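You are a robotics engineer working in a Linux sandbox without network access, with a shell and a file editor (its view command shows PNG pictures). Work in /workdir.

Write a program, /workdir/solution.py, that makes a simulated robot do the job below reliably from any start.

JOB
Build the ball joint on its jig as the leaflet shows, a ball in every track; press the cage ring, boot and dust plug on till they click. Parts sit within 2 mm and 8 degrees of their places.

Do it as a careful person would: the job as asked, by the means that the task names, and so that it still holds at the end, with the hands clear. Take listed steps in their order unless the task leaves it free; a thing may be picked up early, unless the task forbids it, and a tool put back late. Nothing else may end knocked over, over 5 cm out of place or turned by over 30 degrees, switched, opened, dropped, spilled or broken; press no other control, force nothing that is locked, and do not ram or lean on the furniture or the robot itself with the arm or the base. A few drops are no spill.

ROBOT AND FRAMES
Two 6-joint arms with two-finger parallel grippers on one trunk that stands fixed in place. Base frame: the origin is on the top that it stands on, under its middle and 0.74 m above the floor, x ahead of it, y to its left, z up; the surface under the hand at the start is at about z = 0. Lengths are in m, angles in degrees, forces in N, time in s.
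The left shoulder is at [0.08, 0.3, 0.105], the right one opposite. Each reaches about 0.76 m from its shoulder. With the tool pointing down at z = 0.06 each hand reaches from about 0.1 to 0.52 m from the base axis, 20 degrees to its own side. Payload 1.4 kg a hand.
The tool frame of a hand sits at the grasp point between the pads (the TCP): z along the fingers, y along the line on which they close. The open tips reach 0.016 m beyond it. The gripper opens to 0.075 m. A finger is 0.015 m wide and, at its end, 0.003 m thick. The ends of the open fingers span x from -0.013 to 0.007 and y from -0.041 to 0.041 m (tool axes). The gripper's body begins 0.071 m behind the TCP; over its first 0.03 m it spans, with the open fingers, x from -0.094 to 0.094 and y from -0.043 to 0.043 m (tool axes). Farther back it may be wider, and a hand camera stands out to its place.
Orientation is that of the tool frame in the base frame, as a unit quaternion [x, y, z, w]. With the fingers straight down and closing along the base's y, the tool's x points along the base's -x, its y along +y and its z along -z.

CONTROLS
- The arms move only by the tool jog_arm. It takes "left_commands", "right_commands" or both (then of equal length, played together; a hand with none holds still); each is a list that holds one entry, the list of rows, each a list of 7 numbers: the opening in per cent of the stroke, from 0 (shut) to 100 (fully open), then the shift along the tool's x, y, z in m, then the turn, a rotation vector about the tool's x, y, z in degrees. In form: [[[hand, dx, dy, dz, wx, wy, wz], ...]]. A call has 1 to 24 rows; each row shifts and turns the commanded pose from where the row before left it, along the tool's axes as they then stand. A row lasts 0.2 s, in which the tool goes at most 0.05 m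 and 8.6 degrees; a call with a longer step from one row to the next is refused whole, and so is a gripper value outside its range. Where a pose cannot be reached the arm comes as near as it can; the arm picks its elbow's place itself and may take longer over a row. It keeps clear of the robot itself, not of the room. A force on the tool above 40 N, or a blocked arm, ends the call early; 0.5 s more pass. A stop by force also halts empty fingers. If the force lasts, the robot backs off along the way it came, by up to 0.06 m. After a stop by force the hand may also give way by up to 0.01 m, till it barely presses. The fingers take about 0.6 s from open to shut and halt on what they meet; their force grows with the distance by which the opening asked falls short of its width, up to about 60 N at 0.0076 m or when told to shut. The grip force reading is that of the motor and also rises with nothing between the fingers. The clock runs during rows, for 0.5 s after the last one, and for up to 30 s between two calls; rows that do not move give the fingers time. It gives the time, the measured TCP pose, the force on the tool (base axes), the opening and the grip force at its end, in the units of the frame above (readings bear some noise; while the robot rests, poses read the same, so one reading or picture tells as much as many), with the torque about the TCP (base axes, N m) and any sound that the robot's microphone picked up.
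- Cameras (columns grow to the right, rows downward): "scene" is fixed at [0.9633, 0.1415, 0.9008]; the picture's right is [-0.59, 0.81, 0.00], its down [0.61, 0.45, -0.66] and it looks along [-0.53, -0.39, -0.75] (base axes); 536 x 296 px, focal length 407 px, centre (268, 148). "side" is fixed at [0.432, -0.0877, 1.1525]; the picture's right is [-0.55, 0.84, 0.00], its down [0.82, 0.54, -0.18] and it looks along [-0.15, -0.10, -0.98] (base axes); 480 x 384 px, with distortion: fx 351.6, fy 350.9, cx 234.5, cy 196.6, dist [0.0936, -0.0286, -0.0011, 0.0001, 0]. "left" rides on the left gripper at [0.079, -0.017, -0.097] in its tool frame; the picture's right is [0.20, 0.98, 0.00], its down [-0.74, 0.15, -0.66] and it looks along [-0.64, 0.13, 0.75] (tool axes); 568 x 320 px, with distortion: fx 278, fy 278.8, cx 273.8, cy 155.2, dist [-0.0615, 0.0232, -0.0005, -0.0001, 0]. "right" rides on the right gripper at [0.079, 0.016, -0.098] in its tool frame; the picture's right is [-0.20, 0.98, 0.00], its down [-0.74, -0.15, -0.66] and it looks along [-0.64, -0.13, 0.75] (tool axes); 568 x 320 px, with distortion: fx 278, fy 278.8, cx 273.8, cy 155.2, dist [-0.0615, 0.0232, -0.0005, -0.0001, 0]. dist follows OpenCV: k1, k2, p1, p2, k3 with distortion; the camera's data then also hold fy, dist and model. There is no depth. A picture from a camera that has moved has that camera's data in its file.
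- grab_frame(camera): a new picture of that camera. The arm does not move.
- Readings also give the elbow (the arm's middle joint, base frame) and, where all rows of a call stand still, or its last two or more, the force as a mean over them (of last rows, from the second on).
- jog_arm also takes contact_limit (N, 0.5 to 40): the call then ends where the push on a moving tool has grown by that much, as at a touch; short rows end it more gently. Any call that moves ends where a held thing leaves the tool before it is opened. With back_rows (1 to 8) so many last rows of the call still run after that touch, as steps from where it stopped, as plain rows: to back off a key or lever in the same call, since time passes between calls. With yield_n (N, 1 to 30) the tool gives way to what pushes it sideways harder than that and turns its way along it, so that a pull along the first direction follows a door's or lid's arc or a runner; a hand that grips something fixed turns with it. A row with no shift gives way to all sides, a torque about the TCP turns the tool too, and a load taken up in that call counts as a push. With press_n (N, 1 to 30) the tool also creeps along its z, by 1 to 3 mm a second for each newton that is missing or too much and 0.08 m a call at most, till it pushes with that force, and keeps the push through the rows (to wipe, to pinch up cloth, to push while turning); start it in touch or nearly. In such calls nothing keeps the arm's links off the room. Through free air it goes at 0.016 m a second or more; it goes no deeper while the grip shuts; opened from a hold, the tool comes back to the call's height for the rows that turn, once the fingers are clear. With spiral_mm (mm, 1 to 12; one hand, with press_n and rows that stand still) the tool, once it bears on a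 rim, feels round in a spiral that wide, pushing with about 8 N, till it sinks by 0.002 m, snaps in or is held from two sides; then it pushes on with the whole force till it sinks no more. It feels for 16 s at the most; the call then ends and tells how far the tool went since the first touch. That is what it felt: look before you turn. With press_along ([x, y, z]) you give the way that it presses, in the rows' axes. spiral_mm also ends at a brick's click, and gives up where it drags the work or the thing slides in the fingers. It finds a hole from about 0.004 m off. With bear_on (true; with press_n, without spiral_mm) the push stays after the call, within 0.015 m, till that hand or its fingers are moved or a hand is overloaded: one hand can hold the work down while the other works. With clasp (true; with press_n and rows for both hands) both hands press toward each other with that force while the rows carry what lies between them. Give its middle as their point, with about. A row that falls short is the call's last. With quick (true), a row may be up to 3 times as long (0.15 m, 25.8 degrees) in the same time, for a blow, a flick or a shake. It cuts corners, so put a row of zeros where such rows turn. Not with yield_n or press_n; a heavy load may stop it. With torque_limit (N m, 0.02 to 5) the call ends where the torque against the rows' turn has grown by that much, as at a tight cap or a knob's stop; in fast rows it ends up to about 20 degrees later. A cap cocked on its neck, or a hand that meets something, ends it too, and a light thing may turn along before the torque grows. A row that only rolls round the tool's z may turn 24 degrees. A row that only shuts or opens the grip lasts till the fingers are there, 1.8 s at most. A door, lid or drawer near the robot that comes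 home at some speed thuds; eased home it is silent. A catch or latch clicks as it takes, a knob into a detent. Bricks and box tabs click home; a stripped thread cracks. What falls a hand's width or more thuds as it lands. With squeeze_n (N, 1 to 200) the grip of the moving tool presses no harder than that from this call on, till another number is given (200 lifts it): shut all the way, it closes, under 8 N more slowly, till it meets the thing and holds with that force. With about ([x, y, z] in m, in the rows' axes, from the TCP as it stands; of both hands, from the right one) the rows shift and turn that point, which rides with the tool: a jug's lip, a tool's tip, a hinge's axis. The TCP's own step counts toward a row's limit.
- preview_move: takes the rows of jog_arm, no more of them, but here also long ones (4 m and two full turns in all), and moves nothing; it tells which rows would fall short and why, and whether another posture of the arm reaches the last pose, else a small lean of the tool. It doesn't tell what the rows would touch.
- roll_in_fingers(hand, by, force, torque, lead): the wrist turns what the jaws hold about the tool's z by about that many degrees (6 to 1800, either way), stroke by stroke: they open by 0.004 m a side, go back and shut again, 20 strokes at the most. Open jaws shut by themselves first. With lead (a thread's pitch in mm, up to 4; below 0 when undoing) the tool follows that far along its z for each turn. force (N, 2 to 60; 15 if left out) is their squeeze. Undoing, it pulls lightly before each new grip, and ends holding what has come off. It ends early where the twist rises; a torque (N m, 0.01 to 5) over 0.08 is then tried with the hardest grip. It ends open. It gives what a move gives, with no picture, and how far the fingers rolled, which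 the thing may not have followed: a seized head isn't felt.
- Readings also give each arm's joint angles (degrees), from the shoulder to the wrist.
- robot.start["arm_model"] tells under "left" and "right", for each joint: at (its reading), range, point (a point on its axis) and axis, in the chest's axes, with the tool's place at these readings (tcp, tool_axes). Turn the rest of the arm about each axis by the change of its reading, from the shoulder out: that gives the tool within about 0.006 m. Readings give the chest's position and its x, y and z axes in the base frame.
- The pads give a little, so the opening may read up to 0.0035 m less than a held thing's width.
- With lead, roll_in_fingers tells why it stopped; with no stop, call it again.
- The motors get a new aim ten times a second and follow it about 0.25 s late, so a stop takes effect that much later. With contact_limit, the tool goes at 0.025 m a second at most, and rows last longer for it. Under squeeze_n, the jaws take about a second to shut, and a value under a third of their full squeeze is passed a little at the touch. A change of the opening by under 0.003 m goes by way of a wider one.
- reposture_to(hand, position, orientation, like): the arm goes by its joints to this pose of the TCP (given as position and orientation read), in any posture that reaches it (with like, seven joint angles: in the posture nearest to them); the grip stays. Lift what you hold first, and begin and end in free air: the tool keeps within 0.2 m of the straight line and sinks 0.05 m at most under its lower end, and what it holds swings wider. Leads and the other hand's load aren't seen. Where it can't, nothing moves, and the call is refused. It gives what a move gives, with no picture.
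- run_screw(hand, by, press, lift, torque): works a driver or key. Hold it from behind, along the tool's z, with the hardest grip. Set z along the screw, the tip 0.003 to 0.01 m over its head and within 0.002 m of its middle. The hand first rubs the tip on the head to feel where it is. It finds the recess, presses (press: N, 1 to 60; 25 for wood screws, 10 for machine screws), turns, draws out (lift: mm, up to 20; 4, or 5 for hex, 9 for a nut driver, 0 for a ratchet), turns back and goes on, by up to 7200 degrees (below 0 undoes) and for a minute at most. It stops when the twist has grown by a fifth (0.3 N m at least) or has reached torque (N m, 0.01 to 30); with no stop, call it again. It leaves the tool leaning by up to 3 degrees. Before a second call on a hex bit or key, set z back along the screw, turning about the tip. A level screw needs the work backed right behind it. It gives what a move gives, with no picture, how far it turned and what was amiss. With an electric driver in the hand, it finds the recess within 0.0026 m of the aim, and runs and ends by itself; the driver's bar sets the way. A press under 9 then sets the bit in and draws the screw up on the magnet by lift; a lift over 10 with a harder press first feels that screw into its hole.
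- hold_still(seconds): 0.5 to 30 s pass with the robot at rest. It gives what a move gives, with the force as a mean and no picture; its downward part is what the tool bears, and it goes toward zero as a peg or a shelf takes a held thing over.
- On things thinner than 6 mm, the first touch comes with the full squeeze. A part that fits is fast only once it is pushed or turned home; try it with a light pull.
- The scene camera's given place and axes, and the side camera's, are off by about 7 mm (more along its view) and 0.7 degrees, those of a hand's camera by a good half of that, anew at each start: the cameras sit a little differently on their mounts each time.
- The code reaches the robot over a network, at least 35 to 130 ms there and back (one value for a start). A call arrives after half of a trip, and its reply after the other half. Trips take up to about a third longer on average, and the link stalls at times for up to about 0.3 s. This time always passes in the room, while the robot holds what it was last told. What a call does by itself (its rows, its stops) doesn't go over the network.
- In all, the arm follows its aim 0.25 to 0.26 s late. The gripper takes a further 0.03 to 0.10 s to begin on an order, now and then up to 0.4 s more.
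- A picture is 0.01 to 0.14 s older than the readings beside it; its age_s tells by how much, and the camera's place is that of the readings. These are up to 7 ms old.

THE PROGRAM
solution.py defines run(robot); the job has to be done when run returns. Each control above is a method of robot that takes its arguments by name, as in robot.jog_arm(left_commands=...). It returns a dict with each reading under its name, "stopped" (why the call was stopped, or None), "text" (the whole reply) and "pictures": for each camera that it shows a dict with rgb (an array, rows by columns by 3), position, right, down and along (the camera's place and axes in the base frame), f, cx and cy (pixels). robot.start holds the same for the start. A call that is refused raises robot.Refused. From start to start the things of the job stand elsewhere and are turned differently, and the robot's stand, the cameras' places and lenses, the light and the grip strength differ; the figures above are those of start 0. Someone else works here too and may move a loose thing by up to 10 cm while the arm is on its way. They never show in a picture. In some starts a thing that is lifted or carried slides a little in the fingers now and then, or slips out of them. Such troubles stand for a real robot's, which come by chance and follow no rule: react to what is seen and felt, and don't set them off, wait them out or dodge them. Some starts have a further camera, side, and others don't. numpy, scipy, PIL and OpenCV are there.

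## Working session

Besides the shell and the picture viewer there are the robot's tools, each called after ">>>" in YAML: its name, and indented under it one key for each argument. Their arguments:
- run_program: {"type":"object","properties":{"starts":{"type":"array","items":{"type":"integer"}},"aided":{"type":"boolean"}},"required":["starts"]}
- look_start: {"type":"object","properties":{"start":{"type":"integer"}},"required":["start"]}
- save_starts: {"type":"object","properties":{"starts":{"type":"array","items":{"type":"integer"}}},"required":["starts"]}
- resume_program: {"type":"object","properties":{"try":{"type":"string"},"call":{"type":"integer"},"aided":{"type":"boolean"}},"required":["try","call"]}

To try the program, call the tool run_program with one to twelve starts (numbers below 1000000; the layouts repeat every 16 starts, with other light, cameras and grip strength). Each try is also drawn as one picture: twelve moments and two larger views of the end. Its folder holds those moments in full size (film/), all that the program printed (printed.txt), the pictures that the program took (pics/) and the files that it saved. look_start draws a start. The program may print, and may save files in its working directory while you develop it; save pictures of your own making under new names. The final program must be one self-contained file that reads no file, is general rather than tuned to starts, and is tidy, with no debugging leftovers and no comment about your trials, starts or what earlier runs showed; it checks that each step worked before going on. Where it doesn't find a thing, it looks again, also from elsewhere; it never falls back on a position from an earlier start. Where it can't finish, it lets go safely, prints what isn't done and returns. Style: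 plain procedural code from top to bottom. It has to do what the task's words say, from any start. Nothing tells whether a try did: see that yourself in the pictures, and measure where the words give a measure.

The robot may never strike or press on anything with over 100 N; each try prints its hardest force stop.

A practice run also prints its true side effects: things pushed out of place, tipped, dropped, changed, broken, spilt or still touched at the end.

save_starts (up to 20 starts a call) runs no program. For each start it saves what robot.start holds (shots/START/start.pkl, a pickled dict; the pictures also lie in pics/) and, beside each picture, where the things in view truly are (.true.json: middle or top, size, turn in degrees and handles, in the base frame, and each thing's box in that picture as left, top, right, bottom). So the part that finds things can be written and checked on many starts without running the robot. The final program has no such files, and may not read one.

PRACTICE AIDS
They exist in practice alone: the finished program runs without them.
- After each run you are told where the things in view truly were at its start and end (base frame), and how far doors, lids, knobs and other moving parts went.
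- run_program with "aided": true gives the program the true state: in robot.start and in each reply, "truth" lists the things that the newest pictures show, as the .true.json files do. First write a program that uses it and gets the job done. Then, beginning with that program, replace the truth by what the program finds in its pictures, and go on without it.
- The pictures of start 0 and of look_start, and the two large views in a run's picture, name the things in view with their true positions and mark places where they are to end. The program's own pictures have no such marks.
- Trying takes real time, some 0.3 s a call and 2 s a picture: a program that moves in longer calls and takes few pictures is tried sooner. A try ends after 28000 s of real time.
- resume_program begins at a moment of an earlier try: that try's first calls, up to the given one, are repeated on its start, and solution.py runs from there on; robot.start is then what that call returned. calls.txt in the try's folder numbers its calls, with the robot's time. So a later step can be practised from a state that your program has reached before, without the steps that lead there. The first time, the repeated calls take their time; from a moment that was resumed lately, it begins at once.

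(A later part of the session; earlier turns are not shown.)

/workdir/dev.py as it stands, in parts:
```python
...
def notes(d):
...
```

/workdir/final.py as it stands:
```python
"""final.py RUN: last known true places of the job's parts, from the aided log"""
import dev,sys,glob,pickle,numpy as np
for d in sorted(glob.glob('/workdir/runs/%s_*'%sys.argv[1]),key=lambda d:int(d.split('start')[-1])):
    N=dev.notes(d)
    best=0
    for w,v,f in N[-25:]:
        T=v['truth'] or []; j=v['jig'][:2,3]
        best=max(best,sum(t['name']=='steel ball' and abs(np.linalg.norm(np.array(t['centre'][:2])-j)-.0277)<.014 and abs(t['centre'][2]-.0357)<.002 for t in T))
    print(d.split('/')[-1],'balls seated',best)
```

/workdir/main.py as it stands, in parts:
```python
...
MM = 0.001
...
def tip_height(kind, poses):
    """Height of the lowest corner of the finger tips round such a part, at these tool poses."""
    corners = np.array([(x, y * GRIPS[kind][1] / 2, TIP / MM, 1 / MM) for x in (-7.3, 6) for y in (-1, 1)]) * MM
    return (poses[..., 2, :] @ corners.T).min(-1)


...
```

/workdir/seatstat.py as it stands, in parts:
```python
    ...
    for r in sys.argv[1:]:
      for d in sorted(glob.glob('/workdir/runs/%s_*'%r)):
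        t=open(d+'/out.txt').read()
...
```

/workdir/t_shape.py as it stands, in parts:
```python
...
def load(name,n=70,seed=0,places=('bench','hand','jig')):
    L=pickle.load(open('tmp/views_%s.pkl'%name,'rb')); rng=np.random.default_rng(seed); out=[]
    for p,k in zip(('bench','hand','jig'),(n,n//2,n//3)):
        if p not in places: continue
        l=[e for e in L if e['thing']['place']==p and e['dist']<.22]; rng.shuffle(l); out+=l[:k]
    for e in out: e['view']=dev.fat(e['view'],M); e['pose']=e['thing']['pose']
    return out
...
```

>>> run_program:
  starts: [146,147,148,149,150,151,159,156,145,140]
  aided: true

```text
start 146: the program ran to its end; ended at 680 s after 589 calls; force stops 0; side effects: none; picture: runs/033_start146/film.png
truly, at the start (base frame, m): outer race middle [0.179, 0.531, 0.013], turned 73.0 degrees; ball cage middle [0.16, 0.213, 0.009], turned -130.0 degrees; inner race middle [0.411, 0.57, 0.017], turned 141.0 degrees; steel ball middle [0.288, 0.12, 0.008], turned 92.0 degrees; steel ball middle [0.344, 0.342, 0.008], turned 113.0 degrees; steel ball middle [0.425, -0.1, 0.008], turned -112.0 degrees; steel ball middle [0.167, 0.084, 0.008], turned -171.0 degrees; steel ball middle [0.556, 0.029, 0.008], turned 111.0 degrees; cage ring middle [0.369, 0.136, 0.006], turned -82.0 degrees; rubber boot middle [0.393, 0.028, 0.035], turned -180.0 degrees; dust plug middle [0.136, 0.403, 0.015], turned -168.0 degrees; leaflet middle [0.569, 0.285, 0.133], turned -85.0 degrees; stepped jaw middle [0.383, -0.119, 0.012], turned -87.0 degrees; stepped jaw middle [0.327, -0.119, 0.012], turned -96.0 degrees; leaflet middle [0.617, -0.4, 0.133], turned -90.0 degrees; stepped jaw middle [0.267, -0.119, 0.012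], turned -86.0 degrees
truly, at the end (base frame, m): outer race middle [0.283, 0.27, 0.033], turned 30.0 degrees; ball cage middle [0.283, 0.27, 0.034], turned 150.0 degrees; inner race middle [0.283, 0.27, 0.042], turned 89.0 degrees; steel ball middle [0.259, 0.256, 0.036], turned 148.0 degrees; steel ball middle [0.307, 0.284, 0.036], turned -20.0 degrees; steel ball middle [0.283, 0.242, 0.036], turned -85.0 degrees; cage ring middle [0.283, 0.27, 0.05], turned -68.0 degrees; rubber boot middle [0.283, 0.27, 0.074], turned -151.0 degrees; dust plug middle [0.283, 0.27, 0.113], turned 86.0 degrees; setting ring middle [0.266, -0.57, 0.013], turned 180.0 degrees; probe cradle middle [0.353, -0.552, 0.018], turned -95.0 degrees; roller middle [0.128, 0.712, 0.016], turned -90.0 degrees; roller middle [0.128, 0.745, 0.016], turned -90.0 degrees; probe cradle middle [0.408, -0.552, 0.018], turned -87.0 degrees; gauge probe middle [0.293, -0.684, 0.018], turned -90.0 degrees; probe rest middle [0.293, -0.682, 0.011], turned -90.0 degrees
DONE

start 147: the program ran to its end; ended at 484 s after 453 calls; force stops 0; side effects: none; picture: runs/033_start147/film.png
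truly, at the start (base frame, m): outer race middle [0.121, 0.047, 0.013], turned 48.0 degrees; ball cage middle [-0.064, 0.092, 0.009], turned -119.0 degrees; inner race middle [0.051, 0.144, 0.017], turned -156.0 degrees; steel ball middle [0.493, 0.284, 0.008], turned 49.0 degrees; steel ball middle [0.187, 0.352, 0.008], turned 60.0 degrees; steel ball middle [0.433, 0.264, 0.008], turned 171.0 degrees; steel ball middle [0.269, 0.28, 0.008], turned 63.0 degrees; steel ball middle [0.491, 0.385, 0.008], turned -134.0 degrees; steel ball middle [0.334, 0.2, 0.008], turned 139.0 degrees; cage ring middle [0.284, 0.138, 0.006], turned -86.0 degrees; rubber boot middle [0.224, 0.442, 0.035], turned -84.0 degrees; dust plug middle [0.119, 0.389, 0.015], turned -60.0 degrees; ball holder middle [0.355, 0.373, 0.005], turned 45.0 degrees; stepped jaw middle [0.461, 0.485, 0.012], turned 49.0 degrees; stepped jaw middle [0.418, 0.527, 0.012], turned 39.0 degrees; stepped jaw middle [0.378, 0.567, 0.012], turned 48.0 degrees
truly, at the end (base frame, m): outer race middle [0.175, 0.222, 0.033], turned -75.0 degrees; ball cage middle [0.175, 0.221, 0.034], turned 105.0 degrees; inner race middle [0.175, 0.221, 0.042], turned -75.0 degrees; steel ball middle [0.148, 0.229, 0.036], turned 46.0 degrees; steel ball middle [0.194, 0.241, 0.036], turned -38.0 degrees; steel ball middle [0.202, 0.214, 0.036], turned 137.0 degrees; steel ball middle [0.155, 0.202, 0.036], turned 73.0 degrees; steel ball middle [0.182, 0.195, 0.036], turned 97.0 degrees; cage ring middle [0.175, 0.221, 0.05], turned -41.0 degrees; rubber boot middle [0.175, 0.222, 0.074], turned -132.0 degrees; dust plug middle [0.175, 0.221, 0.113], turned -91.0 degrees; leaflet middle [0.014, 0.514, 0.133], turned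 50.0 degrees; ball holder middle [0.355, 0.373, 0.005], turned 45.0 degrees; stepped jaw middle [0.378, 0.567, 0.012], turned 48.0 degrees; stepped jaw middle [0.418, 0.527, 0.012], turned 39.0 degrees; stepped jaw middle [0.461, 0.485, 0.012], turned 49.0 degrees
DONE

start 148: the program ran to its end; ended at 629 s after 566 calls; force stops 0; side effects: none; picture: runs/033_start148/film.png
truly, at the start (base frame, m): outer race middle [0.098, -0.084, 0.013], turned -90.0 degrees; ball cage middle [0.139, 0.101, 0.009], turned 56.0 degrees; inner race middle [0.239, 0.03, 0.017], turned -27.0 degrees; steel ball middle [0.338, -0.2, 0.008], turned -160.0 degrees; steel ball middle [0.261, -0.231, 0.008], turned 9.0 degrees; steel ball middle [0.325, 0.013, 0.008], turned 35.0 degrees; steel ball middle [0.252, -0.145, 0.018], turned -10.0 degrees; steel ball middle [0.329, -0.041, 0.008], turned -176.0 degrees; steel ball middle [0.149, -0.269, 0.008], turned -2.0 degrees; cage ring middle [0.127, -0.207, 0.006], turned 52.0 degrees; rubber boot middle [0.457, -0.146, 0.035], turned -43.0 degrees; dust plug middle [-0.012, 0.099, 0.015], turned 140.0 degrees; ball holder middle [0.373, -0.284, 0.005], turned -45.0 degrees; stepped jaw middle [0.485, -0.39, 0.012], turned -41.0 degrees; stepped jaw middle [0.527, -0.347, 0.012], turned -51.0 degrees; stepped jaw middle [0.567, -0.308, 0.012], turned -42.0 degrees
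truly, at the end (base frame, m): outer race middle [0.221, -0.104, 0.033], turned -105.0 degrees; ball cage middle [0.221, -0.104, 0.034], turned 74.0 degrees; inner race middle [0.221, -0.104, 0.042], turned -45.0 degrees; steel ball middle [0.241, -0.123, 0.036], turned -25.0 degrees; steel ball middle [0.201, -0.084, 0.035], turned -62.0 degrees; steel ball middle [0.228, -0.078, 0.036], turned -19.0 degrees; steel ball middle [0.195, -0.112, 0.036], turned -88.0 degrees; steel ball middle [0.214, -0.13, 0.036], turned -179.0 degrees; steel ball middle [0.248, -0.097, 0.036], turned 64.0 degrees; cage ring middle [0.221, -0.104, 0.05], turned 36.0 degrees; rubber boot middle [0.221, -0.104, 0.074], turned -10.0 degrees; dust plug middle [0.221, -0.104, 0.113], turned 51.0 degrees; ball holder middle [0.373, -0.284, 0.005], turned -45.0 degrees; stepped jaw middle [0.485, -0.39, 0.012], turned -41.0 degrees; stepped jaw middle [0.527, -0.347, 0.012], turned -51.0 degrees; stepped jaw middle [0.567, -0.308, 0.012], turned -42.0 degrees
DONE

start 149: the program ran to its end; ended at 524 s after 489 calls; force stops 0; side effects: none; picture: runs/033_start149/film.png
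truly, at the start (base frame, m): outer race middle [0.397, 0.558, 0.013], turned -77.0 degrees; ball cage middle [0.188, 0.124, 0.009], turned 29.0 degrees; inner race middle [0.288, 0.402, 0.017], turned 172.0 degrees; steel ball middle [0.08, 0.111, 0.008], turned -24.0 degrees; steel ball middle [0.371, 0.116, 0.008], turned 30.0 degrees; steel ball middle [0.387, 0.231, 0.008], turned 133.0 degrees; steel ball middle [0.284, 0.015, 0.018], turned -59.0 degrees; steel ball middle [0.305, 0.161, 0.008], turned 97.0 degrees; steel ball middle [0.109, 0.022, 0.008], turned 80.0 degrees; cage ring middle [0.404, 0.302, 0.006], turned -19.0 degrees; rubber boot middle [0.415, 0.021, 0.035], turned 118.0 degrees; dust plug middle [0.201, 0.228, 0.015], turned 42.0 degrees; stepped jaw middle [0.383, -0.119, 0.012], turned -87.0 degrees; stepped jaw middle [0.327, -0.119, 0.012], turned -96.0 degrees; leaflet middle [0.617, -0.4, 0.133], turned -90.0 degrees; leaflet middle [0.612, 0.18, 0.133], turned -92.0 degrees
truly, at the end (base frame, m): outer race middle [0.283, 0.27, 0.033], turned -90.0 degrees; ball cage middle [0.283, 0.27, 0.034], turned 91.0 degrees; inner race middle [0.283, 0.27, 0.042], turned 150.0 degrees; steel ball middle [0.259, 0.284, 0.036], turned -1.0 degrees; steel ball middle [0.307, 0.256, 0.036], turned -2.0 degrees; steel ball middle [0.307, 0.283, 0.036], turned 89.0 degrees; steel ball middle [0.283, 0.297, 0.036], turned 37.0 degrees; steel ball middle [0.283, 0.243, 0.036], turned -98.0 degrees; cage ring middle [0.283, 0.27, 0.05], turned -4.0 degrees; rubber boot middle [0.283, 0.27, 0.074], turned 148.0 degrees; dust plug middle [0.283, 0.27, 0.113], turned 116.0 degrees; stepped jaw middle [0.383, -0.119, 0.012], turned -87.0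 degrees; stepped jaw middle [0.327, -0.119, 0.012], turned -96.0 degrees; leaflet middle [0.617, -0.4, 0.133], turned -90.0 degrees; stepped jaw middle [0.267, -0.119, 0.012], turned -86.0 degrees; probe cradle middle [0.408, -0.552, 0.018], turned -87.0 degrees
DONE

start 150: the program ran to its end; ended at 659 s after 586 calls; force stops 0; side effects: none; picture: runs/033_start150/film.png
truly, at the start (base frame, m): outer race middle [0.22, 0.473, 0.013], turned 157.0 degrees; ball cage middle [0.429, 0.049, 0.009], turned 180.0 degrees; inner race middle [0.176, 0.129, 0.017], turned -66.0 degrees; steel ball middle [0.306, 0.12, 0.018], turned 99.0 degrees; steel ball middle [0.231, 0.188, 0.018], turned 39.0 degrees; steel ball middle [0.411, -0.165, 0.008], turned -121.0 degrees; steel ball middle [0.118, 0.128, 0.008], turned 133.0 degrees; steel ball middle [0.33, 0.2, 0.018], turned -14.0 degrees; steel ball middle [0.382, 0.108, 0.008], turned -16.0 degrees; cage ring middle [0.406, 0.164, 0.006], turned -88.0 degrees; rubber boot middle [0.323, 0.036, 0.035], turned 180.0 degrees; dust plug middle [0.316, 0.402, 0.015], turned -179.0 degrees; stepped jaw middle [0.383, -0.219, 0.012], turned -87.0 degrees; stepped jaw middle [0.327, -0.219, 0.012], turned -96.0 degrees; stepped jaw middle [0.267, -0.219, 0.012], turned -86.0 degrees; leaflet middle [0.59, 0.073, 0.133], turned -90.0 degrees
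truly, at the end (base frame, m): outer race middle [0.283, 0.17, 0.033], turned 30.0 degrees; ball cage middle [0.283, 0.17, 0.034], turned 149.0 degrees; inner race middle [0.283, 0.17, 0.042], turned -91.0 degrees; steel ball middle [0.282, 0.198, 0.036], turned 52.0 degrees; steel ball middle [0.306, 0.156, 0.036], turned 46.0 degrees; steel ball middle [0.283, 0.142, 0.036], turned -108.0 degrees; steel ball middle [0.259, 0.156, 0.036], turned -148.0 degrees; steel ball middle [0.307, 0.184, 0.036], turned -17.0 degrees; steel ball middle [0.259, 0.184, 0.036], turned -112.0 degrees; cage ring middle [0.283, 0.17, 0.05], turned -86.0 degrees; rubber boot middle [0.283, 0.17, 0.074], turned -164.0 degrees; dust plug middle [0.283, 0.17, 0.113], turned 122.0 degrees; roller middle [0.128, 0.612, 0.016], turned -90.0 degrees; roller middle [0.128, 0.645, 0.016], turned -90.0 degrees; thumb nut middle [0.253, 0.645, 0.007], turned -180.0 degrees; setting ring middle [0.266, -0.67, 0.013], turned 180.0 degrees
DONE

start 151: the program ran to its end; ended at 551 s after 510 calls; force stops 0; side effects: none; picture: runs/033_start151/film.png
truly, at the start (base frame, m): outer race middle [0.258, 0.452, 0.013], turned -5.0 degrees; ball cage middle [0.38, 0.516, 0.009], turned -9.0 degrees; inner race middle [0.404, 0.344, 0.017], turned 54.0 degrees; steel ball middle [0.449, 0.264, 0.008], turned -4.0 degrees; steel ball middle [0.418, 0.208, 0.008], turned 44.0 degrees; steel ball middle [0.138, 0.19, 0.008], turned -116.0 degrees; steel ball middle [0.191, 0.128, 0.008], turned -89.0 degrees; steel ball middle [0.257, 0.369, 0.008], turned 18.0 degrees; steel ball middle [0.146, -0.018, 0.008], turned 13.0 degrees; cage ring middle [0.13, 0.103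, 0.006], turned 173.0 degrees; rubber boot middle [0.411, 0.018, 0.035], turned 155.0 degrees; dust plug middle [0.165, 0.242, 0.015], turned -37.0 degrees; stepped jaw middle [0.383, -0.119, 0.012], turned -87.0 degrees; stepped jaw middle [0.327, -0.119, 0.012], turned -96.0 degrees; leaflet middle [0.617, -0.4, 0.133], turned -90.0 degrees; leaflet middle [0.596, 0.145, 0.133], turned -93.0 degrees
truly, at the end (base frame, m): outer race middle [0.283, 0.27, 0.033], turned -30.0 degrees; ball cage middle [0.283, 0.27, 0.034], turned -29.0 degrees; inner race middle [0.283, 0.27, 0.042], turned 30.0 degrees; steel ball middle [0.283, 0.243, 0.036], turned -24.0 degrees; steel ball middle [0.283, 0.298, 0.036], turned 33.0 degrees; steel ball middle [0.259, 0.284, 0.036], turned -22.0 degrees; steel ball middle [0.307, 0.256, 0.036], turned -129.0 degrees; steel ball middle [0.259, 0.256, 0.036], turned -39.0 degrees; steel ball middle [0.306, 0.284, 0.036], turned 117.0 degrees; cage ring middle [0.283, 0.27, 0.05], turned -126.0 degrees; rubber boot middle [0.283, 0.27, 0.074], turned 171.0 degrees; dust plug middle [0.283, 0.27, 0.113], turned -76.0 degrees; setting ring middle [0.266, -0.57, 0.013], turned 180.0 degrees; probe cradle middle [0.353, -0.552, 0.018], turned -95.0 degrees; gauge probe middle [0.293, -0.684, 0.018], turned -90.0 degrees; roller middle [0.128, 0.712, 0.016], turned -90.0 degrees
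DONE

start 159: the program ran to its end; ended at 712 s after 621 calls; force stops 0; side effects: none; picture: runs/033_start159/film.png
truly, at the start (base frame, m): outer race middle [0.138, -0.089, 0.013], turned 79.0 degrees; ball cage middle [0.34, -0.249, 0.009], turned -149.0 degrees; inner race middle [0.469, 0.022, 0.017], turned 168.0 degrees; steel ball middle [0.649, -0.136, 0.008], turned -124.0 degrees; steel ball middle [0.479, -0.085, 0.008], turned 93.0 degrees; steel ball middle [0.383, -0.047, 0.018], turned -68.0 degrees; steel ball middle [0.665, -0.185, 0.008], turned -160.0 degrees; steel ball middle [0.429, -0.035, 0.008], turned 26.0 degrees; steel ball middle [0.543, 0.058, 0.008], turned -63.0 degrees; cage ring middle [0.132, 0.053, 0.006], turned -158.0 degrees; rubber boot middle [0.345, 0.133, 0.035], turned -161.0 degrees; dust plug middle [0.334, -0.165, 0.015], turned -166.0 degrees; leaflet middle [0.353, 0.347, 0.133], turned -2.0 degrees; ball holder middle [0.565, -0.037, 0.005], turned 0.0 degrees; stepped jaw middle [0.719, -0.033, 0.012], turned 4.0 degrees
truly, at the end (base frame, m): outer race middle [0.33, -0.017, 0.033], turned 60.0 degrees; ball cage middle [0.33, -0.017, 0.034], turned -120.0 degrees; inner race middle [0.33, -0.017, 0.042], turned 120.0 degrees; steel ball middle [0.316, -0.041, 0.036], turned -65.0 degrees; steel ball middle [0.344, -0.04, 0.036], turned 142.0 degrees; steel ball middle [0.303, -0.017, 0.036], turned -45.0 degrees; steel ball middle [0.358, -0.017, 0.036], turned -162.0 degrees; steel ball middle [0.316, 0.007, 0.036], turned 14.0 degrees; steel ball middle [0.343, 0.007, 0.036], turned -149.0 degrees; cage ring middle [0.33, -0.017, 0.05], turned 113.0 degrees; rubber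 boot middle [0.33, -0.017, 0.074], turned 170.0 degrees; dust plug middle [0.33, -0.017, 0.113], turned -152.0 degrees; leaflet middle [0.353, 0.347, 0.133], turned -2.0 degrees; roller middle [-0.112, -0.172, 0.016], turned 0.0 degrees; roller middle [-0.145, -0.172, 0.016], turned 0.0 degrees
DONE

start 156: the program ran to its end; ended at 601 s after 534 calls; force stops 0; side effects: none; picture: runs/033_start156/film.png
truly, at the start (base frame, m): outer race middle [0.128, 0.127, 0.013], turned 28.0 degrees; ball cage middle [0.253, -0.059, 0.009], turned -137.0 degrees; inner race middle [0.256, 0.258, 0.017], turned -108.0 degrees; steel ball middle [0.484, -0.216, 0.008], turned -36.0 degrees; steel ball middle [0.124, -0.053, 0.018], turned -145.0 degrees; steel ball middle [0.319, -0.119, 0.008], turned 149.0 degrees; steel ball middle [0.379, -0.146, 0.008], turned 155.0 degrees; steel ball middle [0.429, -0.079, 0.008], turned -3.0 degrees; steel ball middle [0.434, 0.046, 0.008], turned 67.0 degrees; cage ring middle [0.366, -0.01, 0.006], turned -161.0 degrees; rubber boot middle [0.294, -0.207, 0.035], turned 172.0 degrees; dust plug middle [0.339, 0.171, 0.015], turned -106.0 degrees; stepped jaw middle [0.383, -0.319, 0.012], turned -87.0 degrees; stepped jaw middle [0.327, -0.319, 0.012], turned -96.0 degrees; stepped jaw middle [0.267, -0.319, 0.012], turned -86.0 degrees; leaflet middle [0.567, 0.117, 0.133], turned -88.0 degrees
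truly, at the end (base frame, m): outer race middle [0.283, 0.07, 0.033], turned 30.0 degrees; ball cage middle [0.283, 0.07, 0.034], turned -90.0 degrees; inner race middle [0.283, 0.07, 0.042], turned -150.0 degrees; steel ball middle [0.307, 0.056, 0.036], turned 89.0 degrees; steel ball middle [0.307, 0.084, 0.036], turned 167.0 degrees; steel ball middle [0.283, 0.097, 0.036], turned 105.0 degrees; steel ball middle [0.283, 0.042, 0.036], turned -128.0 degrees; steel ball middle [0.259, 0.056, 0.036], turned -176.0 degrees; steel ball middle [0.26, 0.084, 0.036], turned 163.0 degrees; cage ring middle [0.283, 0.07, 0.05], turned -85.0 degrees; rubber boot middle [0.283, 0.07, 0.074], turned -157.0 degrees; dust plug middle [0.283, 0.07, 0.113], turned -107.0 degrees; stepped jaw middle [0.267, -0.319, 0.012], turned -86.0 degrees; stepped jaw middle [0.327, -0.319, 0.012], turned -96.0 degrees; stepped jaw middle [0.383, -0.319, 0.012], turned -87.0 degrees; setting ring middle [0.266, -0.77, 0.013], turned 180.0 degrees
DONE

start 145: the program ran to its end; ended at 524 s after 476 calls; force stops 0; side effects: none; picture: runs/033_start145/film.png
truly, at the start (base frame, m): outer race middle [0.197, -0.002, 0.013], turned 140.0 degrees; ball cage middle [0.339, -0.053, 0.009], turned -164.0 degrees; inner race middle [0.441, -0.232, 0.017], turned -17.0 degrees; steel ball middle [0.44, -0.448, 0.008], turned 44.0 degrees; steel ball middle [0.369, -0.268, 0.008], turned -80.0 degrees; steel ball middle [0.241, -0.352, 0.008], turned 172.0 degrees; steel ball middle [0.35, -0.487, 0.008], turned -80.0 degrees; steel ball middle [0.393, -0.138, 0.008], turned 104.0 degrees; steel ball middle [0.194, -0.212, 0.008], turned -97.0 degrees;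 cage ring middle [0.469, -0.124, 0.006], turned -161.0 degrees; rubber boot middle [0.578, -0.293, 0.035], turned 130.0 degrees; dust plug middle [0.142, 0.058, 0.015], turned 128.0 degrees; ball holder middle [0.444, -0.355, 0.005], turned -45.0 degrees; stepped jaw middle [0.556, -0.461, 0.012], turned -41.0 degrees; stepped jaw middle [0.598, -0.418, 0.012], turned -51.0 degrees; stepped jaw middle [0.638, -0.378, 0.012], turned -42.0 degrees
truly, at the end (base frame, m): outer race middle [0.292, -0.175, 0.033], turned 135.0 degrees; ball cage middle [0.292, -0.175, 0.034], turned -165.0 degrees; inner race middle [0.292, -0.175, 0.042], turned 15.0 degrees; steel ball middle [0.273, -0.155, 0.036], turned 53.0 degrees; steel ball middle [0.299, -0.148, 0.036], turned -2.0 degrees; steel ball middle [0.319, -0.168, 0.036], turned -141.0 degrees; steel ball middle [0.311, -0.194, 0.036], turned 81.0 degrees; steel ball middle [0.266, -0.182, 0.036], turned 79.0 degrees; steel ball middle [0.285, -0.201, 0.036], turned -111.0 degrees; cage ring middle [0.292, -0.175, 0.05], turned -175.0 degrees; rubber boot middle [0.292, -0.175, 0.074], turned 160.0 degrees; dust plug middle [0.292, -0.175, 0.113], turned 54.0 degrees; ball holder middle [0.444, -0.355, 0.005], turned -45.0 degrees; leaflet middle [0.538, 0.02, 0.133], turned -45.0 degrees; stepped jaw middle [0.556, -0.461, 0.012], turned -41.0 degrees; stepped jaw middle [0.598, -0.418, 0.012], turned -51.0 degrees
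DONE

start 140: the program ran to its end; ended at 581 s after 504 calls; force stops 0; side effects: none; picture: runs/033_start140/film.png
truly, at the start (base frame, m): outer race middle [0.128, 0.127, 0.013], turned 28.0 degrees; ball cage middle [0.253, -0.059, 0.009], turned -137.0 degrees; inner race middle [0.256, 0.258, 0.017], turned -108.0 degrees; steel ball middle [0.484, -0.216, 0.008], turned -36.0 degrees; steel ball middle [0.124, -0.053, 0.018], turned -145.0 degrees; steel ball middle [0.319, -0.119, 0.008], turned 149.0 degrees; steel ball middle [0.379, -0.146, 0.008], turned 155.0 degrees; steel ball middle [0.429, -0.079, 0.008], turned -3.0 degrees; steel ball middle [0.434, 0.046, 0.008], turned 67.0 degrees; cage ring middle [0.366, -0.01, 0.006], turned -161.0 degrees; rubber boot middle [0.294, -0.207, 0.035], turned 172.0 degrees; dust plug middle [0.339, 0.171, 0.015], turned -106.0 degrees; stepped jaw middle [0.383, -0.319, 0.012], turned -87.0 degrees; stepped jaw middle [0.327, -0.319, 0.012], turned -96.0 degrees; stepped jaw middle [0.267, -0.319, 0.012], turned -86.0 degrees; leaflet middle [0.567, 0.117, 0.133], turned -88.0 degrees
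truly, at the end (base frame, m): outer race middle [0.283, 0.07, 0.033], turned 30.0 degrees; ball cage middle [0.283, 0.07, 0.034], turned -90.0 degrees; inner race middle [0.283, 0.07, 0.042], turned -149.0 degrees; steel ball middle [0.307, 0.056, 0.036], turned 28.0 degrees; steel ball middle [0.307, 0.084, 0.036], turned -178.0 degrees; steel ball middle [0.283, 0.098, 0.036], turned 112.0 degrees; steel ball middle [0.283, 0.043, 0.036], turned -112.0 degrees; steel ball middle [0.259, 0.056, 0.036], turned -154.0 degrees; steel ball middle [0.259, 0.084, 0.036], turned 165.0 degrees; cage ring middle [0.283, 0.07, 0.05], turned -87.0 degrees; rubber boot middle [0.283, 0.07, 0.074], turned -142.0 degrees; dust plug middle [0.283, 0.07, 0.113], turned -107.0 degrees; roller middle [0.128, 0.512, 0.016], turned -90.0 degrees; roller middle [0.128, 0.545, 0.016], turned -90.0 degrees; thumb nut middle [0.253, 0.545, 0.007], turned -180.0 degrees; roller middle [0.128, 0.578, 0.016], turned -90.0 degrees
DONE
```

```bash
cd /workdir; python3 final.py 033; for s in runs/033_*; do echo "== $s $(grep 'trying\|not in its' $s/out.txt | sed 's/trying again: //' | cut -c1-60 | uniq -c | tr -s ' ' | tr '\n' ';')"; done; grep -h " press " runs/033*/out.txt runs/027*/out.txt | grep snap | awk '{print $3}' | sort -n | uniq -c
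```

```text
033_start140 balls seated 6
033_start145 balls seated 6
033_start146 balls seated 4
033_start147 balls seated 4
033_start148 balls seated 6
033_start149 balls seated 5
033_start150 balls seated 6
033_start151 balls seated 6
033_start156 balls seated 6
033_start159 balls seated 4
== runs/033_start140  1 the inner race is not where it was seen;
== runs/033_start145  1 the right arm was stopped (stopped in row 2 (right hand): th; 1 the inner race is not in its place;
== runs/033_start146  1 the fingers missed the ball;
== runs/033_start147 
== runs/033_start148  1 the right arm was stopped (stopped in row 4 (right hand): th; 1 the boot is not in its place;
== runs/033_start149 
== runs/033_start150  1 the outer race is not between the fingers; 1 the outer race is not in its place;
== runs/033_start151  1 the ball is not where it was seen;
== runs/033_start156  1 the boot did not click;
== runs/033_start159  1 the left hand has come down on something; 4 the fingers did not get down round the ball;
     29 5
     20 9
      1 20
```

```bash
cd /workdir; cat > final.py <<'EOF'
"""final.py RUN: tracks in which a true ball was seen seated, loose balls seen late; mishaps"""
import dev,sys,glob,re,numpy as np,itertools
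for d in sorted(glob.glob('/workdir/runs/%s_*'%sys.argv[1]),key=lambda d:int(d.split('start')[-1])):
    N=dev.notes(d); seen=[]; loose=set(); j=None
    for w,v,f in N[::-1]:
        for t in v['truth'] or []:
            if t['name']=='outer race' and j is None: j=np.array(t['centre'][:2])
    ring=min([i for i,(w,v,f) in enumerate(N) if w=='held cage ring'] or [len(N)])
    for i,(w,v,f) in enumerate(N):
        for t in v['truth'] or []:
            if t['name']!='steel ball': continue
            c=np.array(t['centre'])
            if abs(np.linalg.norm(c[:2]-j)-.0275)<.002 and abs(c[2]-.0357)<.0015:
                if all(np.linalg.norm(c-s)>.01 for s in seen): seen.append(c)
            elif i>=ring: loose.add(tuple(t['centre']))
    M=[re.sub(r' \(stopped.*',' (slip)',l[14:].strip()) for l in open(d+'/out.txt') if l.startswith('trying')]
    print(d.split('/')[-1],'tracks',len(seen),'loose',loose or '','|','; '.join('%dx %s'%(len(list(g)),k) for k,g in itertools.groupby(M)))
EOF
python3 final.py 033 | cut -c1-40; grep -B14 -A16 "boot did not click" runs/033_start156/out.txt | grep -v " jig " | cut -c1-150;  grep -B8 -A3 "did not get down\|come down on" runs/033_start159/out.txt | grep -v " jig " | cut -c1-150 | head -60
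```

```text
033_start140 tracks 6 loose  | 1x the in
033_start145 tracks 6 loose  | 1x the ri
033_start146 tracks 6 loose  | 1x the fi
033_start147 tracks 6 loose  | 
033_start148 tracks 6 loose  | 1x the ri
033_start149 tracks 6 loose  | 
033_start150 tracks 6 loose  | 1x the ou
033_start151 tracks 6 loose  | 1x the ba
033_start156 tracks 6 loose  | 1x the bo
033_start159 tracks 6 loose  | 1x the le
460  off [-1.32 -1.67 55.03] -0.3 tilt 0.5 
462 #169 held boot 0.75 315 [278.59  76.05  48.71] y-29.2 t0.6 TRUE c [285.  72.  84.] d [-6.49  3.69 -0.54] yaw -7.0 tilt 1
462  down [ 3.19  1.85 48.73] 0.1 tilt 0.6 of 43.5  
465 #171 held boot 0.74 315 [278.2   75.81  48.79] y-29.1 t0.7 TRUE c [284.  72.  84.] d [-5.97  3.43 -0.46] yaw -7.0 tilt 1
465  down [ 2.75  1.78 48.73] 0.2 tilt 0.7 of 43.5  
469 #173 held boot 0.75 315 [278.67  75.74  49.28] y-29.4 t0.6 TRUE c [284.  72.  84.] d [-5.5   3.42  0.03] yaw -7.0 tilt 1
469  down [ 2.75  1.56 48.75] -0.1 tilt 0.5 of 43.5  
473 #175 held boot 0.77 315 [278.21  75.31  48.88] y-29.4 t0.8 TRUE c [284.  72.  84.] d [-6.01  2.86 -0.37] yaw -7.0 tilt 1
473  down [ 2.6   1.57 48.82] -0.1 tilt 0.9 of 43.5  
trying again: the boot did not click
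478 #177 held boot 0.75 314 [275.83  74.49  70.92] y-28.9 t0.5 TRUE c [281.  71. 106.] d [-5.12  3.2  -0.33] yaw -7.0 tilt 1
486 #179 held boot 0.76 315 [277.48  74.4   52.53] y-29.8 t0.9 TRUE c [283.  71.  87.] d [-5.44  2.87  0.27] yaw -8.0 tilt 1
486  off [ 0.86  0.98 52.34] -0.5 tilt 0.8 
493 #181 held boot 0.75 314 [276.46  73.9   51.33] y-29.2 t0.4 TRUE c [282.  71.  86.] d [-5.44  2.69  0.08] yaw -7.0 tilt 1
493  off [ 0.14  1.27 51.14] 0.1 tilt 0.3 
496 #183 held boot 0.75 315 [277.18  73.25  53.1 ] y-29.2 t0.1 TRUE c [283.  70.  88.] d [-5.78  3.17 -0.15] yaw -7.0 tilt 0
496  off [ 0.71  0.23 52.98] 0.1 tilt 0.2 
498 #185 held boot 0.76 315 [277.18  73.38  43.23] y-29.5 t0.2 TRUE c [283.  70.  78.] d [-5.9   3.44 -0.02] yaw -7.0 tilt 0
498  down [-0.11  0.06 43.24] -0.3 tilt 0.2 of 43.5  
499  press 5 [-0.58 -0.48 38.83]  
500  press 9 [-0.68 -0.68 37.58] snap 
83  off [ 0.71 -1.61 28.64] -0.2 tilt 0.3 
86 #29 held outer race 0.75 282 [320.85 -12.35  27.68] y-29.1 t0.3 TRUE c [331. -16.  40.] d [-10.19   3.6    0.68] yaw -30.0 tilt 1
86  off [ 0.31  1.11 27.24] 0.3 tilt 0.4 
93 #31 held outer race 0.75 282 [321.32 -13.66  28.67] y-29.5 t0.7 TRUE c [331. -18.  42.] d [-9.72  4.49 -0.33] yaw -30.0 tilt 0
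93  off [ 1.28 -0.17 28.61] -0.1 tilt 0.7 
trying again: the left hand has come down on something
101 #33 held outer race 0.79 282 [319.32 -13.98  58.97] y-29.7 t0.2 TRUE c [329. -18.  72.] d [-9.66  4.07 -0.03] yaw -30.0 tilt 0
106 #35 held outer race 0.74 282 [319.68 -12.84  27.9 ] y-29.3 t0.3 TRUE c [330. -18.  41.] d [-10.37   5.13  -0.1 ] yaw -30.0 tilt 1
--
374     ball at [ 657.23 -100.38    0.  ] 
376 #132 ball 4.5 1.16 0 [656.93 -98.3    0.05] y0.0 t0.0 TRUE c [ 649. -136.    8.] d [ 7.93 37.7  -0.45] yaw 26.0 tilt 0
376     ball at [653.59 -99.5    1.22] 
379     touch step 4.2 of 8.6 tips 6.5 
380     touch step 7.7 of 8.6 tips -1.2 
381     touch step 0.3 of 8.6 tips -1.4 
384 #133 ball 7.0 1.49 0 [660.31 -97.07  -1.28] y0.0 t0.0 TRUE c [ 649. -136.    8.] d [11.31 38.93 -1.78] yaw 26.0 tilt 0
384     ball at [660.54 -97.63  -1.35] 
trying again: the fingers did not get down round the ball
390 #134 ball 4.7 0.97 0 [661.51 -99.66   0.21] y0.0 t0.0 TRUE c [ 649. -136.    8.] d [12.51 36.34 -0.29] yaw 26.0 tilt 0
390     ball at [662.05 -99.57   0.  ] 
392 #135 ball 3.6 1.08 0 [661.17 -97.54  -1.6 ] y0.0 t0.0 TRUE c [ 649. -136.    8.] d [12.17 38.46 -2.1 ] yaw 26.0 tilt 0
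--
432 #147 ball 3.1 1.21 0 [ 672.76 -147.95   -0.33] y0.0 t0.0 TRUE c [ 665. -185.    8.] d [ 7.76 37.05 -0.83] yaw -10.0 tilt 0
432     ball at [ 673.77 -147.81   -0.57] 
435     touch step 9.3 of 8.7 tips 7.5 
436     touch step 7.0 of 8.7 tips 0.5 
437     touch step 3.1 of 8.7 tips -2.5 
438     touch step 0.2 of 8.7 tips -2.6 
441 #148 ball 5.7 1.46 0 [ 679.06 -146.05   -1.88] y0.0 t0.0 TRUE c [ 665. -185.    8.] d [14.06 38.95 -2.38] yaw -10.0 tilt 0
441     ball at [ 679.56 -146.42   -2.42] 
trying again: the fingers did not get down round the ball
447 #149 ball 4.4 0.98 0 [ 681.71 -147.65    2.04] y0.0 t0.0 TRUE c [ 665. -185.    8.] d [16.71 37.35  1.54] yaw -10.0 tilt 0
447     ball at [ 686.81 -146.82    0.  ] 
449 #150 ball 0.3 1.12 0 [ 683.07 -146.73   -9.06] y0.0 t0.0 TRUE c [ 665. -185.    8.] d [18.07 38.27 -9.56] yaw -10.0 tilt 0
449     ball at [ 649.94 -152.1     9.09] 
452     touch step 3.2 of 8.4 tips 19.8 
453     touch step 7.3 of 8.4 tips 12.5 
454     touch step 7.8 of 8.4 tips 4.7 
455     touch step 7.1 of 8.4 tips -2.4 
456     touch step 0.6 of 8.4 tips -2.9 
459 #151 ball 5.9 1.35 0 [ 675.72 -146.35   -1.11] y0.0 t0.0 TRUE c [ 665. -185.    8.] d [10.72 38.65 -1.61] yaw -10.0 tilt 0
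459     ball at [ 676.71 -146.94   -2.27] 
trying again: the fingers did not get down round the ball
465 #152 ball 4.6 0.98 0 [ 677.43 -147.23   -0.66] y0.0 t0.0 TRUE c [ 665. -185.    8.] d [12.43 37.77 -1.16] yaw -10.0 tilt 0
465     ball at [ 675.78 -147.52    0.  ] 
467 #153 ball 2.8 1.10 0 [ 675.46 -146.84   -0.64] y0.0 t0.0 TRUE c [ 665. -185.    8.] d [10.46 38.16 -1.14] yaw -10.0 tilt 0
467     ball at [ 676.74 -146.89   -0.86] 
470     touch step 4.9 of 8.8 tips 15.1 
471     touch step 9.3 of 8.8 tips 5.8 
472     touch step 7.6 of 8.8 tips -1.8 
473     touch step 0.7 of 8.8 tips -2.4 
476 #154 ball 5.1 1.37 0 [ 680.62 -145.95   -2.75] y0.0 t0.0 TRUE c [ 665. -185.    8.] d [15.62 39.05 -3.25] yaw -10.0 tilt 0
476     ball at [ 680.44 -146.13   -2.48] 
trying again: the fingers did not get down round the ball
482 #155 ball 4.7 1.05 0 [ 686.3  -146.     12.14] y0.0 t0.0 TRUE c [ 665. -185.    8.] d [21.3  39.   11.64] yaw -10.0 tilt 0
482     ball at [ 725.28 -139.6    -0.  ] 
486 #156 observe boot341,151:0.32 ring134,56:0.28 b725,-139:0.36 plug350,-147:0.31 b742,15:0.10 b520,-47:0.08 b681,-149:0.25 
```

```bash
cd /workdir; python3 - <<'EOF'
import pickle,numpy as np,dev
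from main import *
np.set_printoptions(precision=1,suppress=True,linewidth=200)
L=pickle.load(open('/workdir/runs/033_start159/log.pkl','rb'))['log']
for i in list(range(376,386))+list(range(433,442))+list(range(468,477)):
    n,k,r=L[i]
    if n=='jog_arm':
        h='left' if 'left_commands' in k else 'right'; rows=np.array(k[h+'_commands'][0]); R=Rotation.from_quat(r[h+'_orientation']).as_matrix()
        print(i+1,h,len(rows),'cmd',R@rows[:,1:4].sum(0)/MM,'pos',np.array(r[h+'_position'])/MM,'F',np.array(r[h+'_ft_force']),'q',np.array(r[h+'_joint angles']))
    else: print(i+1,n)
N=dev.notes('/workdir/runs/033_start159')
for i in (132,133,147,148,153,154): w,v,f=N[i]; print(i,v['tool'][:3,3]/MM,'tips',tip_height('ball',v['tool'])/MM,'pitch',np.degrees(np.arccos(-v['tool'][2,2])))
EOF
sed -n '/^486 #156/,$p' runs/033_start159/out.txt | grep -v " jig " | cut -c1-130 | head -24
```

```text
377 right 2 cmd [-5.2 10.2 -2.9] pos [ 636.9 -139.8   21.9] F [-14.5  -5.2  -1.6] q [15.9 53.3  0.  56.4 31.5 92.3  3.4]
378 right 2 cmd [ 4.7 -7.7  8.6] pos [ 636.7 -143.1   13.5] F [8.4 3.  0.6] q [15.5 52.7  0.  59.6 28.4 92.1  3.7]
379 right 4 cmd [ -2.8  -0.4 -26.1] pos [ 639.4 -143.7    8.5] F [0.1 0.3 2.2] q [15.4 53.   0.  60.7 26.3 92.1  3.8]
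380 right 2 cmd [ 0.  -0.1 -8.6] pos [ 639.5 -143.7    0.7] F [0.3 0.9 2.2] q [15.4 53.3  0.  61.9 24.7 92.1  3.8]
381 right 2 cmd [ 0.1 -0.  -8.6] pos [ 642.  -142.9    0.1] F [-0.9  0.4  4. ] q [15.4 53.3  0.  62.4 23.4 92.1  3.8]
382 right 6 cmd [ 7.1  0.9 38.5] pos [ 641.7 -143.8    3.7] F [-5.6 -1.7 -3.9] q [15.3 53.5  0.  61.  25.1 92.1  4. ]
383 right 3 cmd [  1.4  -4.7 -15.4] pos [ 647.6 -145.3   11.3] F [-10.4  -2.7  -1.2] q [15.2 55.   0.  56.3 28.5 92.7  3.4]
384 grab_frame
385 right 3 cmd [ 0.  0. -0.] pos [ 647.7 -145.4   11.4] F [-7.2 -1.4 -0.5] q [15.2 55.   0.  56.3 28.5 92.7  3.5]
386 right 9 cmd [ 4.9 -1.8 63.2] pos [ 648.6 -148.5   51. ] F [-1.1  0.2 -2.7] q [15.  54.7  0.  47.6 37.9 93.   3.4]
434 right 2 cmd [ 5.1 -8.6  9.6] pos [ 656.5 -191.5   19.6] F [11.5  1.9  1.4] q [ 9.9 54.4  0.  55.5 30.1 88.5 -0.2]
435 right 3 cmd [ -1.1  -0.6 -21.2] pos [ 657.5 -192.8   10. ] F [-11.7  -1.1   0.4] q [ 9.8 54.5  0.  57.6 27.4 88.5 -0.4]
436 right 2 cmd [-0.1 -0.  -8.7] pos [ 657.1 -192.6    2.8] F [1.9 1.4 1.6] q [ 9.8 55.1  0.  58.1 26.6 88.5 -0.4]
437 right 2 cmd [-0.  -0.  -8.7] pos [ 659.4 -192.6   -0.5] F [1.9 0.5 4.3] q [ 9.8 55.4  0.  58.5 25.3 88.4 -0.4]
438 right 2 cmd [ 0.1 -0.  -8.7] pos [ 662.1 -192.    -1. ] F [0.4 0.7 4.7] q [ 9.8 55.3  0.  59.3 23.7 88.5 -0.4]
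439 right 6 cmd [ 7.6 -0.4 40.3] pos [ 660.8 -193.     0.5] F [ 3.6  1.  -2. ] q [ 9.7 55.3  0.  58.7 24.8 88.4 -0.4]
440 right 3 cmd [ -5.5  10.8 -13.2] pos [ 660.4 -185.4    9.6] F [-4.1 -1.5 -0.2] q [10.3 55.8  0.  55.5 28.1 88.2 -0.2]
441 grab_frame
442 right 3 cmd [-0.  0.  0.] pos [ 660.3 -185.3    9.5] F [-6.2 -2.   0. ] q [10.3 55.8  0.  55.5 28.1 88.2 -0.2]
469 right 2 cmd [ 1.3 -9.5 -1.4] pos [ 660.5 -190.4   22.1] F [4.3 2.3 2. ] q [ 9.9 55.1  0.  53.9 30.5 88.2 -0.4]
470 right 1 cmd [ 1.5 -0.1 -7.1] pos [ 661.7 -191.5   17. ] F [5.4 1.2 2.9] q [ 9.8 55.4  0.  54.6 29.4 88.2 -0.4]
471 right 2 cmd [-0.1 -0.1 -8.8] pos [ 661.5 -191.4    7.7] F [-2.1 -0.8  2.7] q [ 9.8 55.8  0.  55.9 27.7 88.2 -0.4]
472 right 2 cmd [-0.1 -0.  -8.8] pos [ 661.6 -191.     0.1] F [0.8 0.4 2.5] q [ 9.8 56.2  0.  57.  26.1 88.2 -0.4]
473 right 2 cmd [ 0.1  0.  -8.8] pos [ 664.3 -191.    -0.6] F [6.1 1.7 5.4] q [ 9.7 55.9  0.  58.2 24.1 88.1 -0.4]
474 right 6 cmd [ 5.8 -0.4 37.9] pos [ 664.  -192.8    2.9] F [ 8.   2.3 -1.4] q [ 9.5 56.   0.  56.9 25.8 87.8 -0.5]
475 right 3 cmd [ -5.9   7.2 -15.7] pos [ 664.  -187.2   10.2] F [-11.2  -3.2   0.6] q [10.2 57.   0.  53.  29.6 88.7 -0.1]
476 grab_frame
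477 right 3 cmd [-0. -0. -0.] pos [ 664.1 -187.    10.4] F [-7.1 -1.2  0.1] q [10.3 57.   0.  53.  29.5 88.7 -0.1]
132 [ 646.7 -104.9   37. ] tips 21.35461384248861 pitch 44.56837050168153
133 [ 655.2 -102.2   24.9] tips 9.39939514910464 pitch 45.777504850094886
147 [ 663.7 -151.8   38.2] tips 22.575764467726533 pitch 44.60507618349554
148 [ 671.4 -146.4   22.9] tips 7.4697754326242505 pitch 46.017568572305755
153 [ 667.1 -149.3   46. ] tips 30.5136164892683 pitch 45.622904474500764
154 [ 675.  -147.6   23.6] tips 8.113713640713533 pitch 45.82474597354661
486 #156 observe boot341,151:0.32 ring134,56:0.28 b725,-139:0.36 plug350,-147:0.31 b742,15:0.10 b520,-47:0.08 b681,-149:0.25 
490 #157 ball 5.4 1.03 0 [ 680.28 -148.25   -2.17] y0.0 t0.0 TRUE c [ 665. -185.    8.] d [15.28 36.75 -2.67] yaw -10.0 tilt 0
490     ball at [ 675.93 -149.01   -0.  ] 
492 #158 ball 4.4 1.20 0 [ 675.44 -146.94   -0.62] y0.0 t0.0 TRUE c [ 665. -185.    8.] d [10.44 38.06 -1.12] yaw -10.0 tilt 0
492     ball at [ 678.65 -147.14   -1.58] 
494     touch step 2.2 of 8.8 tips 15.0 
495     touch step 10.6 of 8.8 tips 4.3 
496     touch step 6.3 of 8.8 tips -1.9 
497     touch step 0.6 of 8.8 tips -2.4 
500 #159 ball 6.1 1.53 0 [ 680.58 -146.48   -2.38] y0.0 t0.0 TRUE c [ 665. -185.    8.] d [15.58 38.52 -2.88] yaw -10.0 tilt 0
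500     ball at [ 680.57 -146.63   -2.37] 
504     shut on ball 13.8 tips 0.3 
506 #160 held ball 0.00 0 [ 678.2  -146.69    1.24] y0.2 t1.3 TRUE c [ 662. -185.   11.] d [16.3  38.44 -2.26] yaw -10.0 tilt 1
511 #161 held ball 0.00 0 [365.83   5.77  72.31] y3.7 t1.6 TRUE c [361. -14.  78.] d [ 4.76 19.58  1.8 ] yaw -21.0 tilt 25
516 #163 held ball 0.00 0 [363.97   1.56  48.84] y3.6 t0.0 TRUE c [361. -18.  55.] d [ 2.97 19.56  1.34] yaw -22.0 tilt 25
516  off [ 1.08 -1.25 48.57] -0.3 tilt 0.1 
521 #166 tracks [0.1] 
526 #168 tracks [0.51] 
SNAP 526 cage ring clock 230
532 #169 cage ring 0.86 199 [133.21  60.58   4.78] y3.0 t0.7 TRUE c [132.  53.   6.] d [1.26 7.53 4.78] yaw -8.0 tilt 0
534 #170 cage ring 0.81 198 [132.86  59.     2.19] y2.9 t0.5 TRUE c [132.  53.   6.] d [0.91 6.01 2.19] yaw -8.0 tilt 0
536 #171 cage ring 0.76 197 [132.56  59.46   1.22] y3.0 t0.3 TRUE c [132.  53.   6.] d [0.59 6.45 1.22] yaw -8.0 tilt 0
537     shut on cage ring 54.5 tips 4.7 
539 #172 held cage ring 0.78 176 [132.97  57.28  11.1 ] y2.3 t0.9 TRUE c [131.  51.  16.] d [2.01 6.37 1.1 ] yaw -8.0 tilt 1
```

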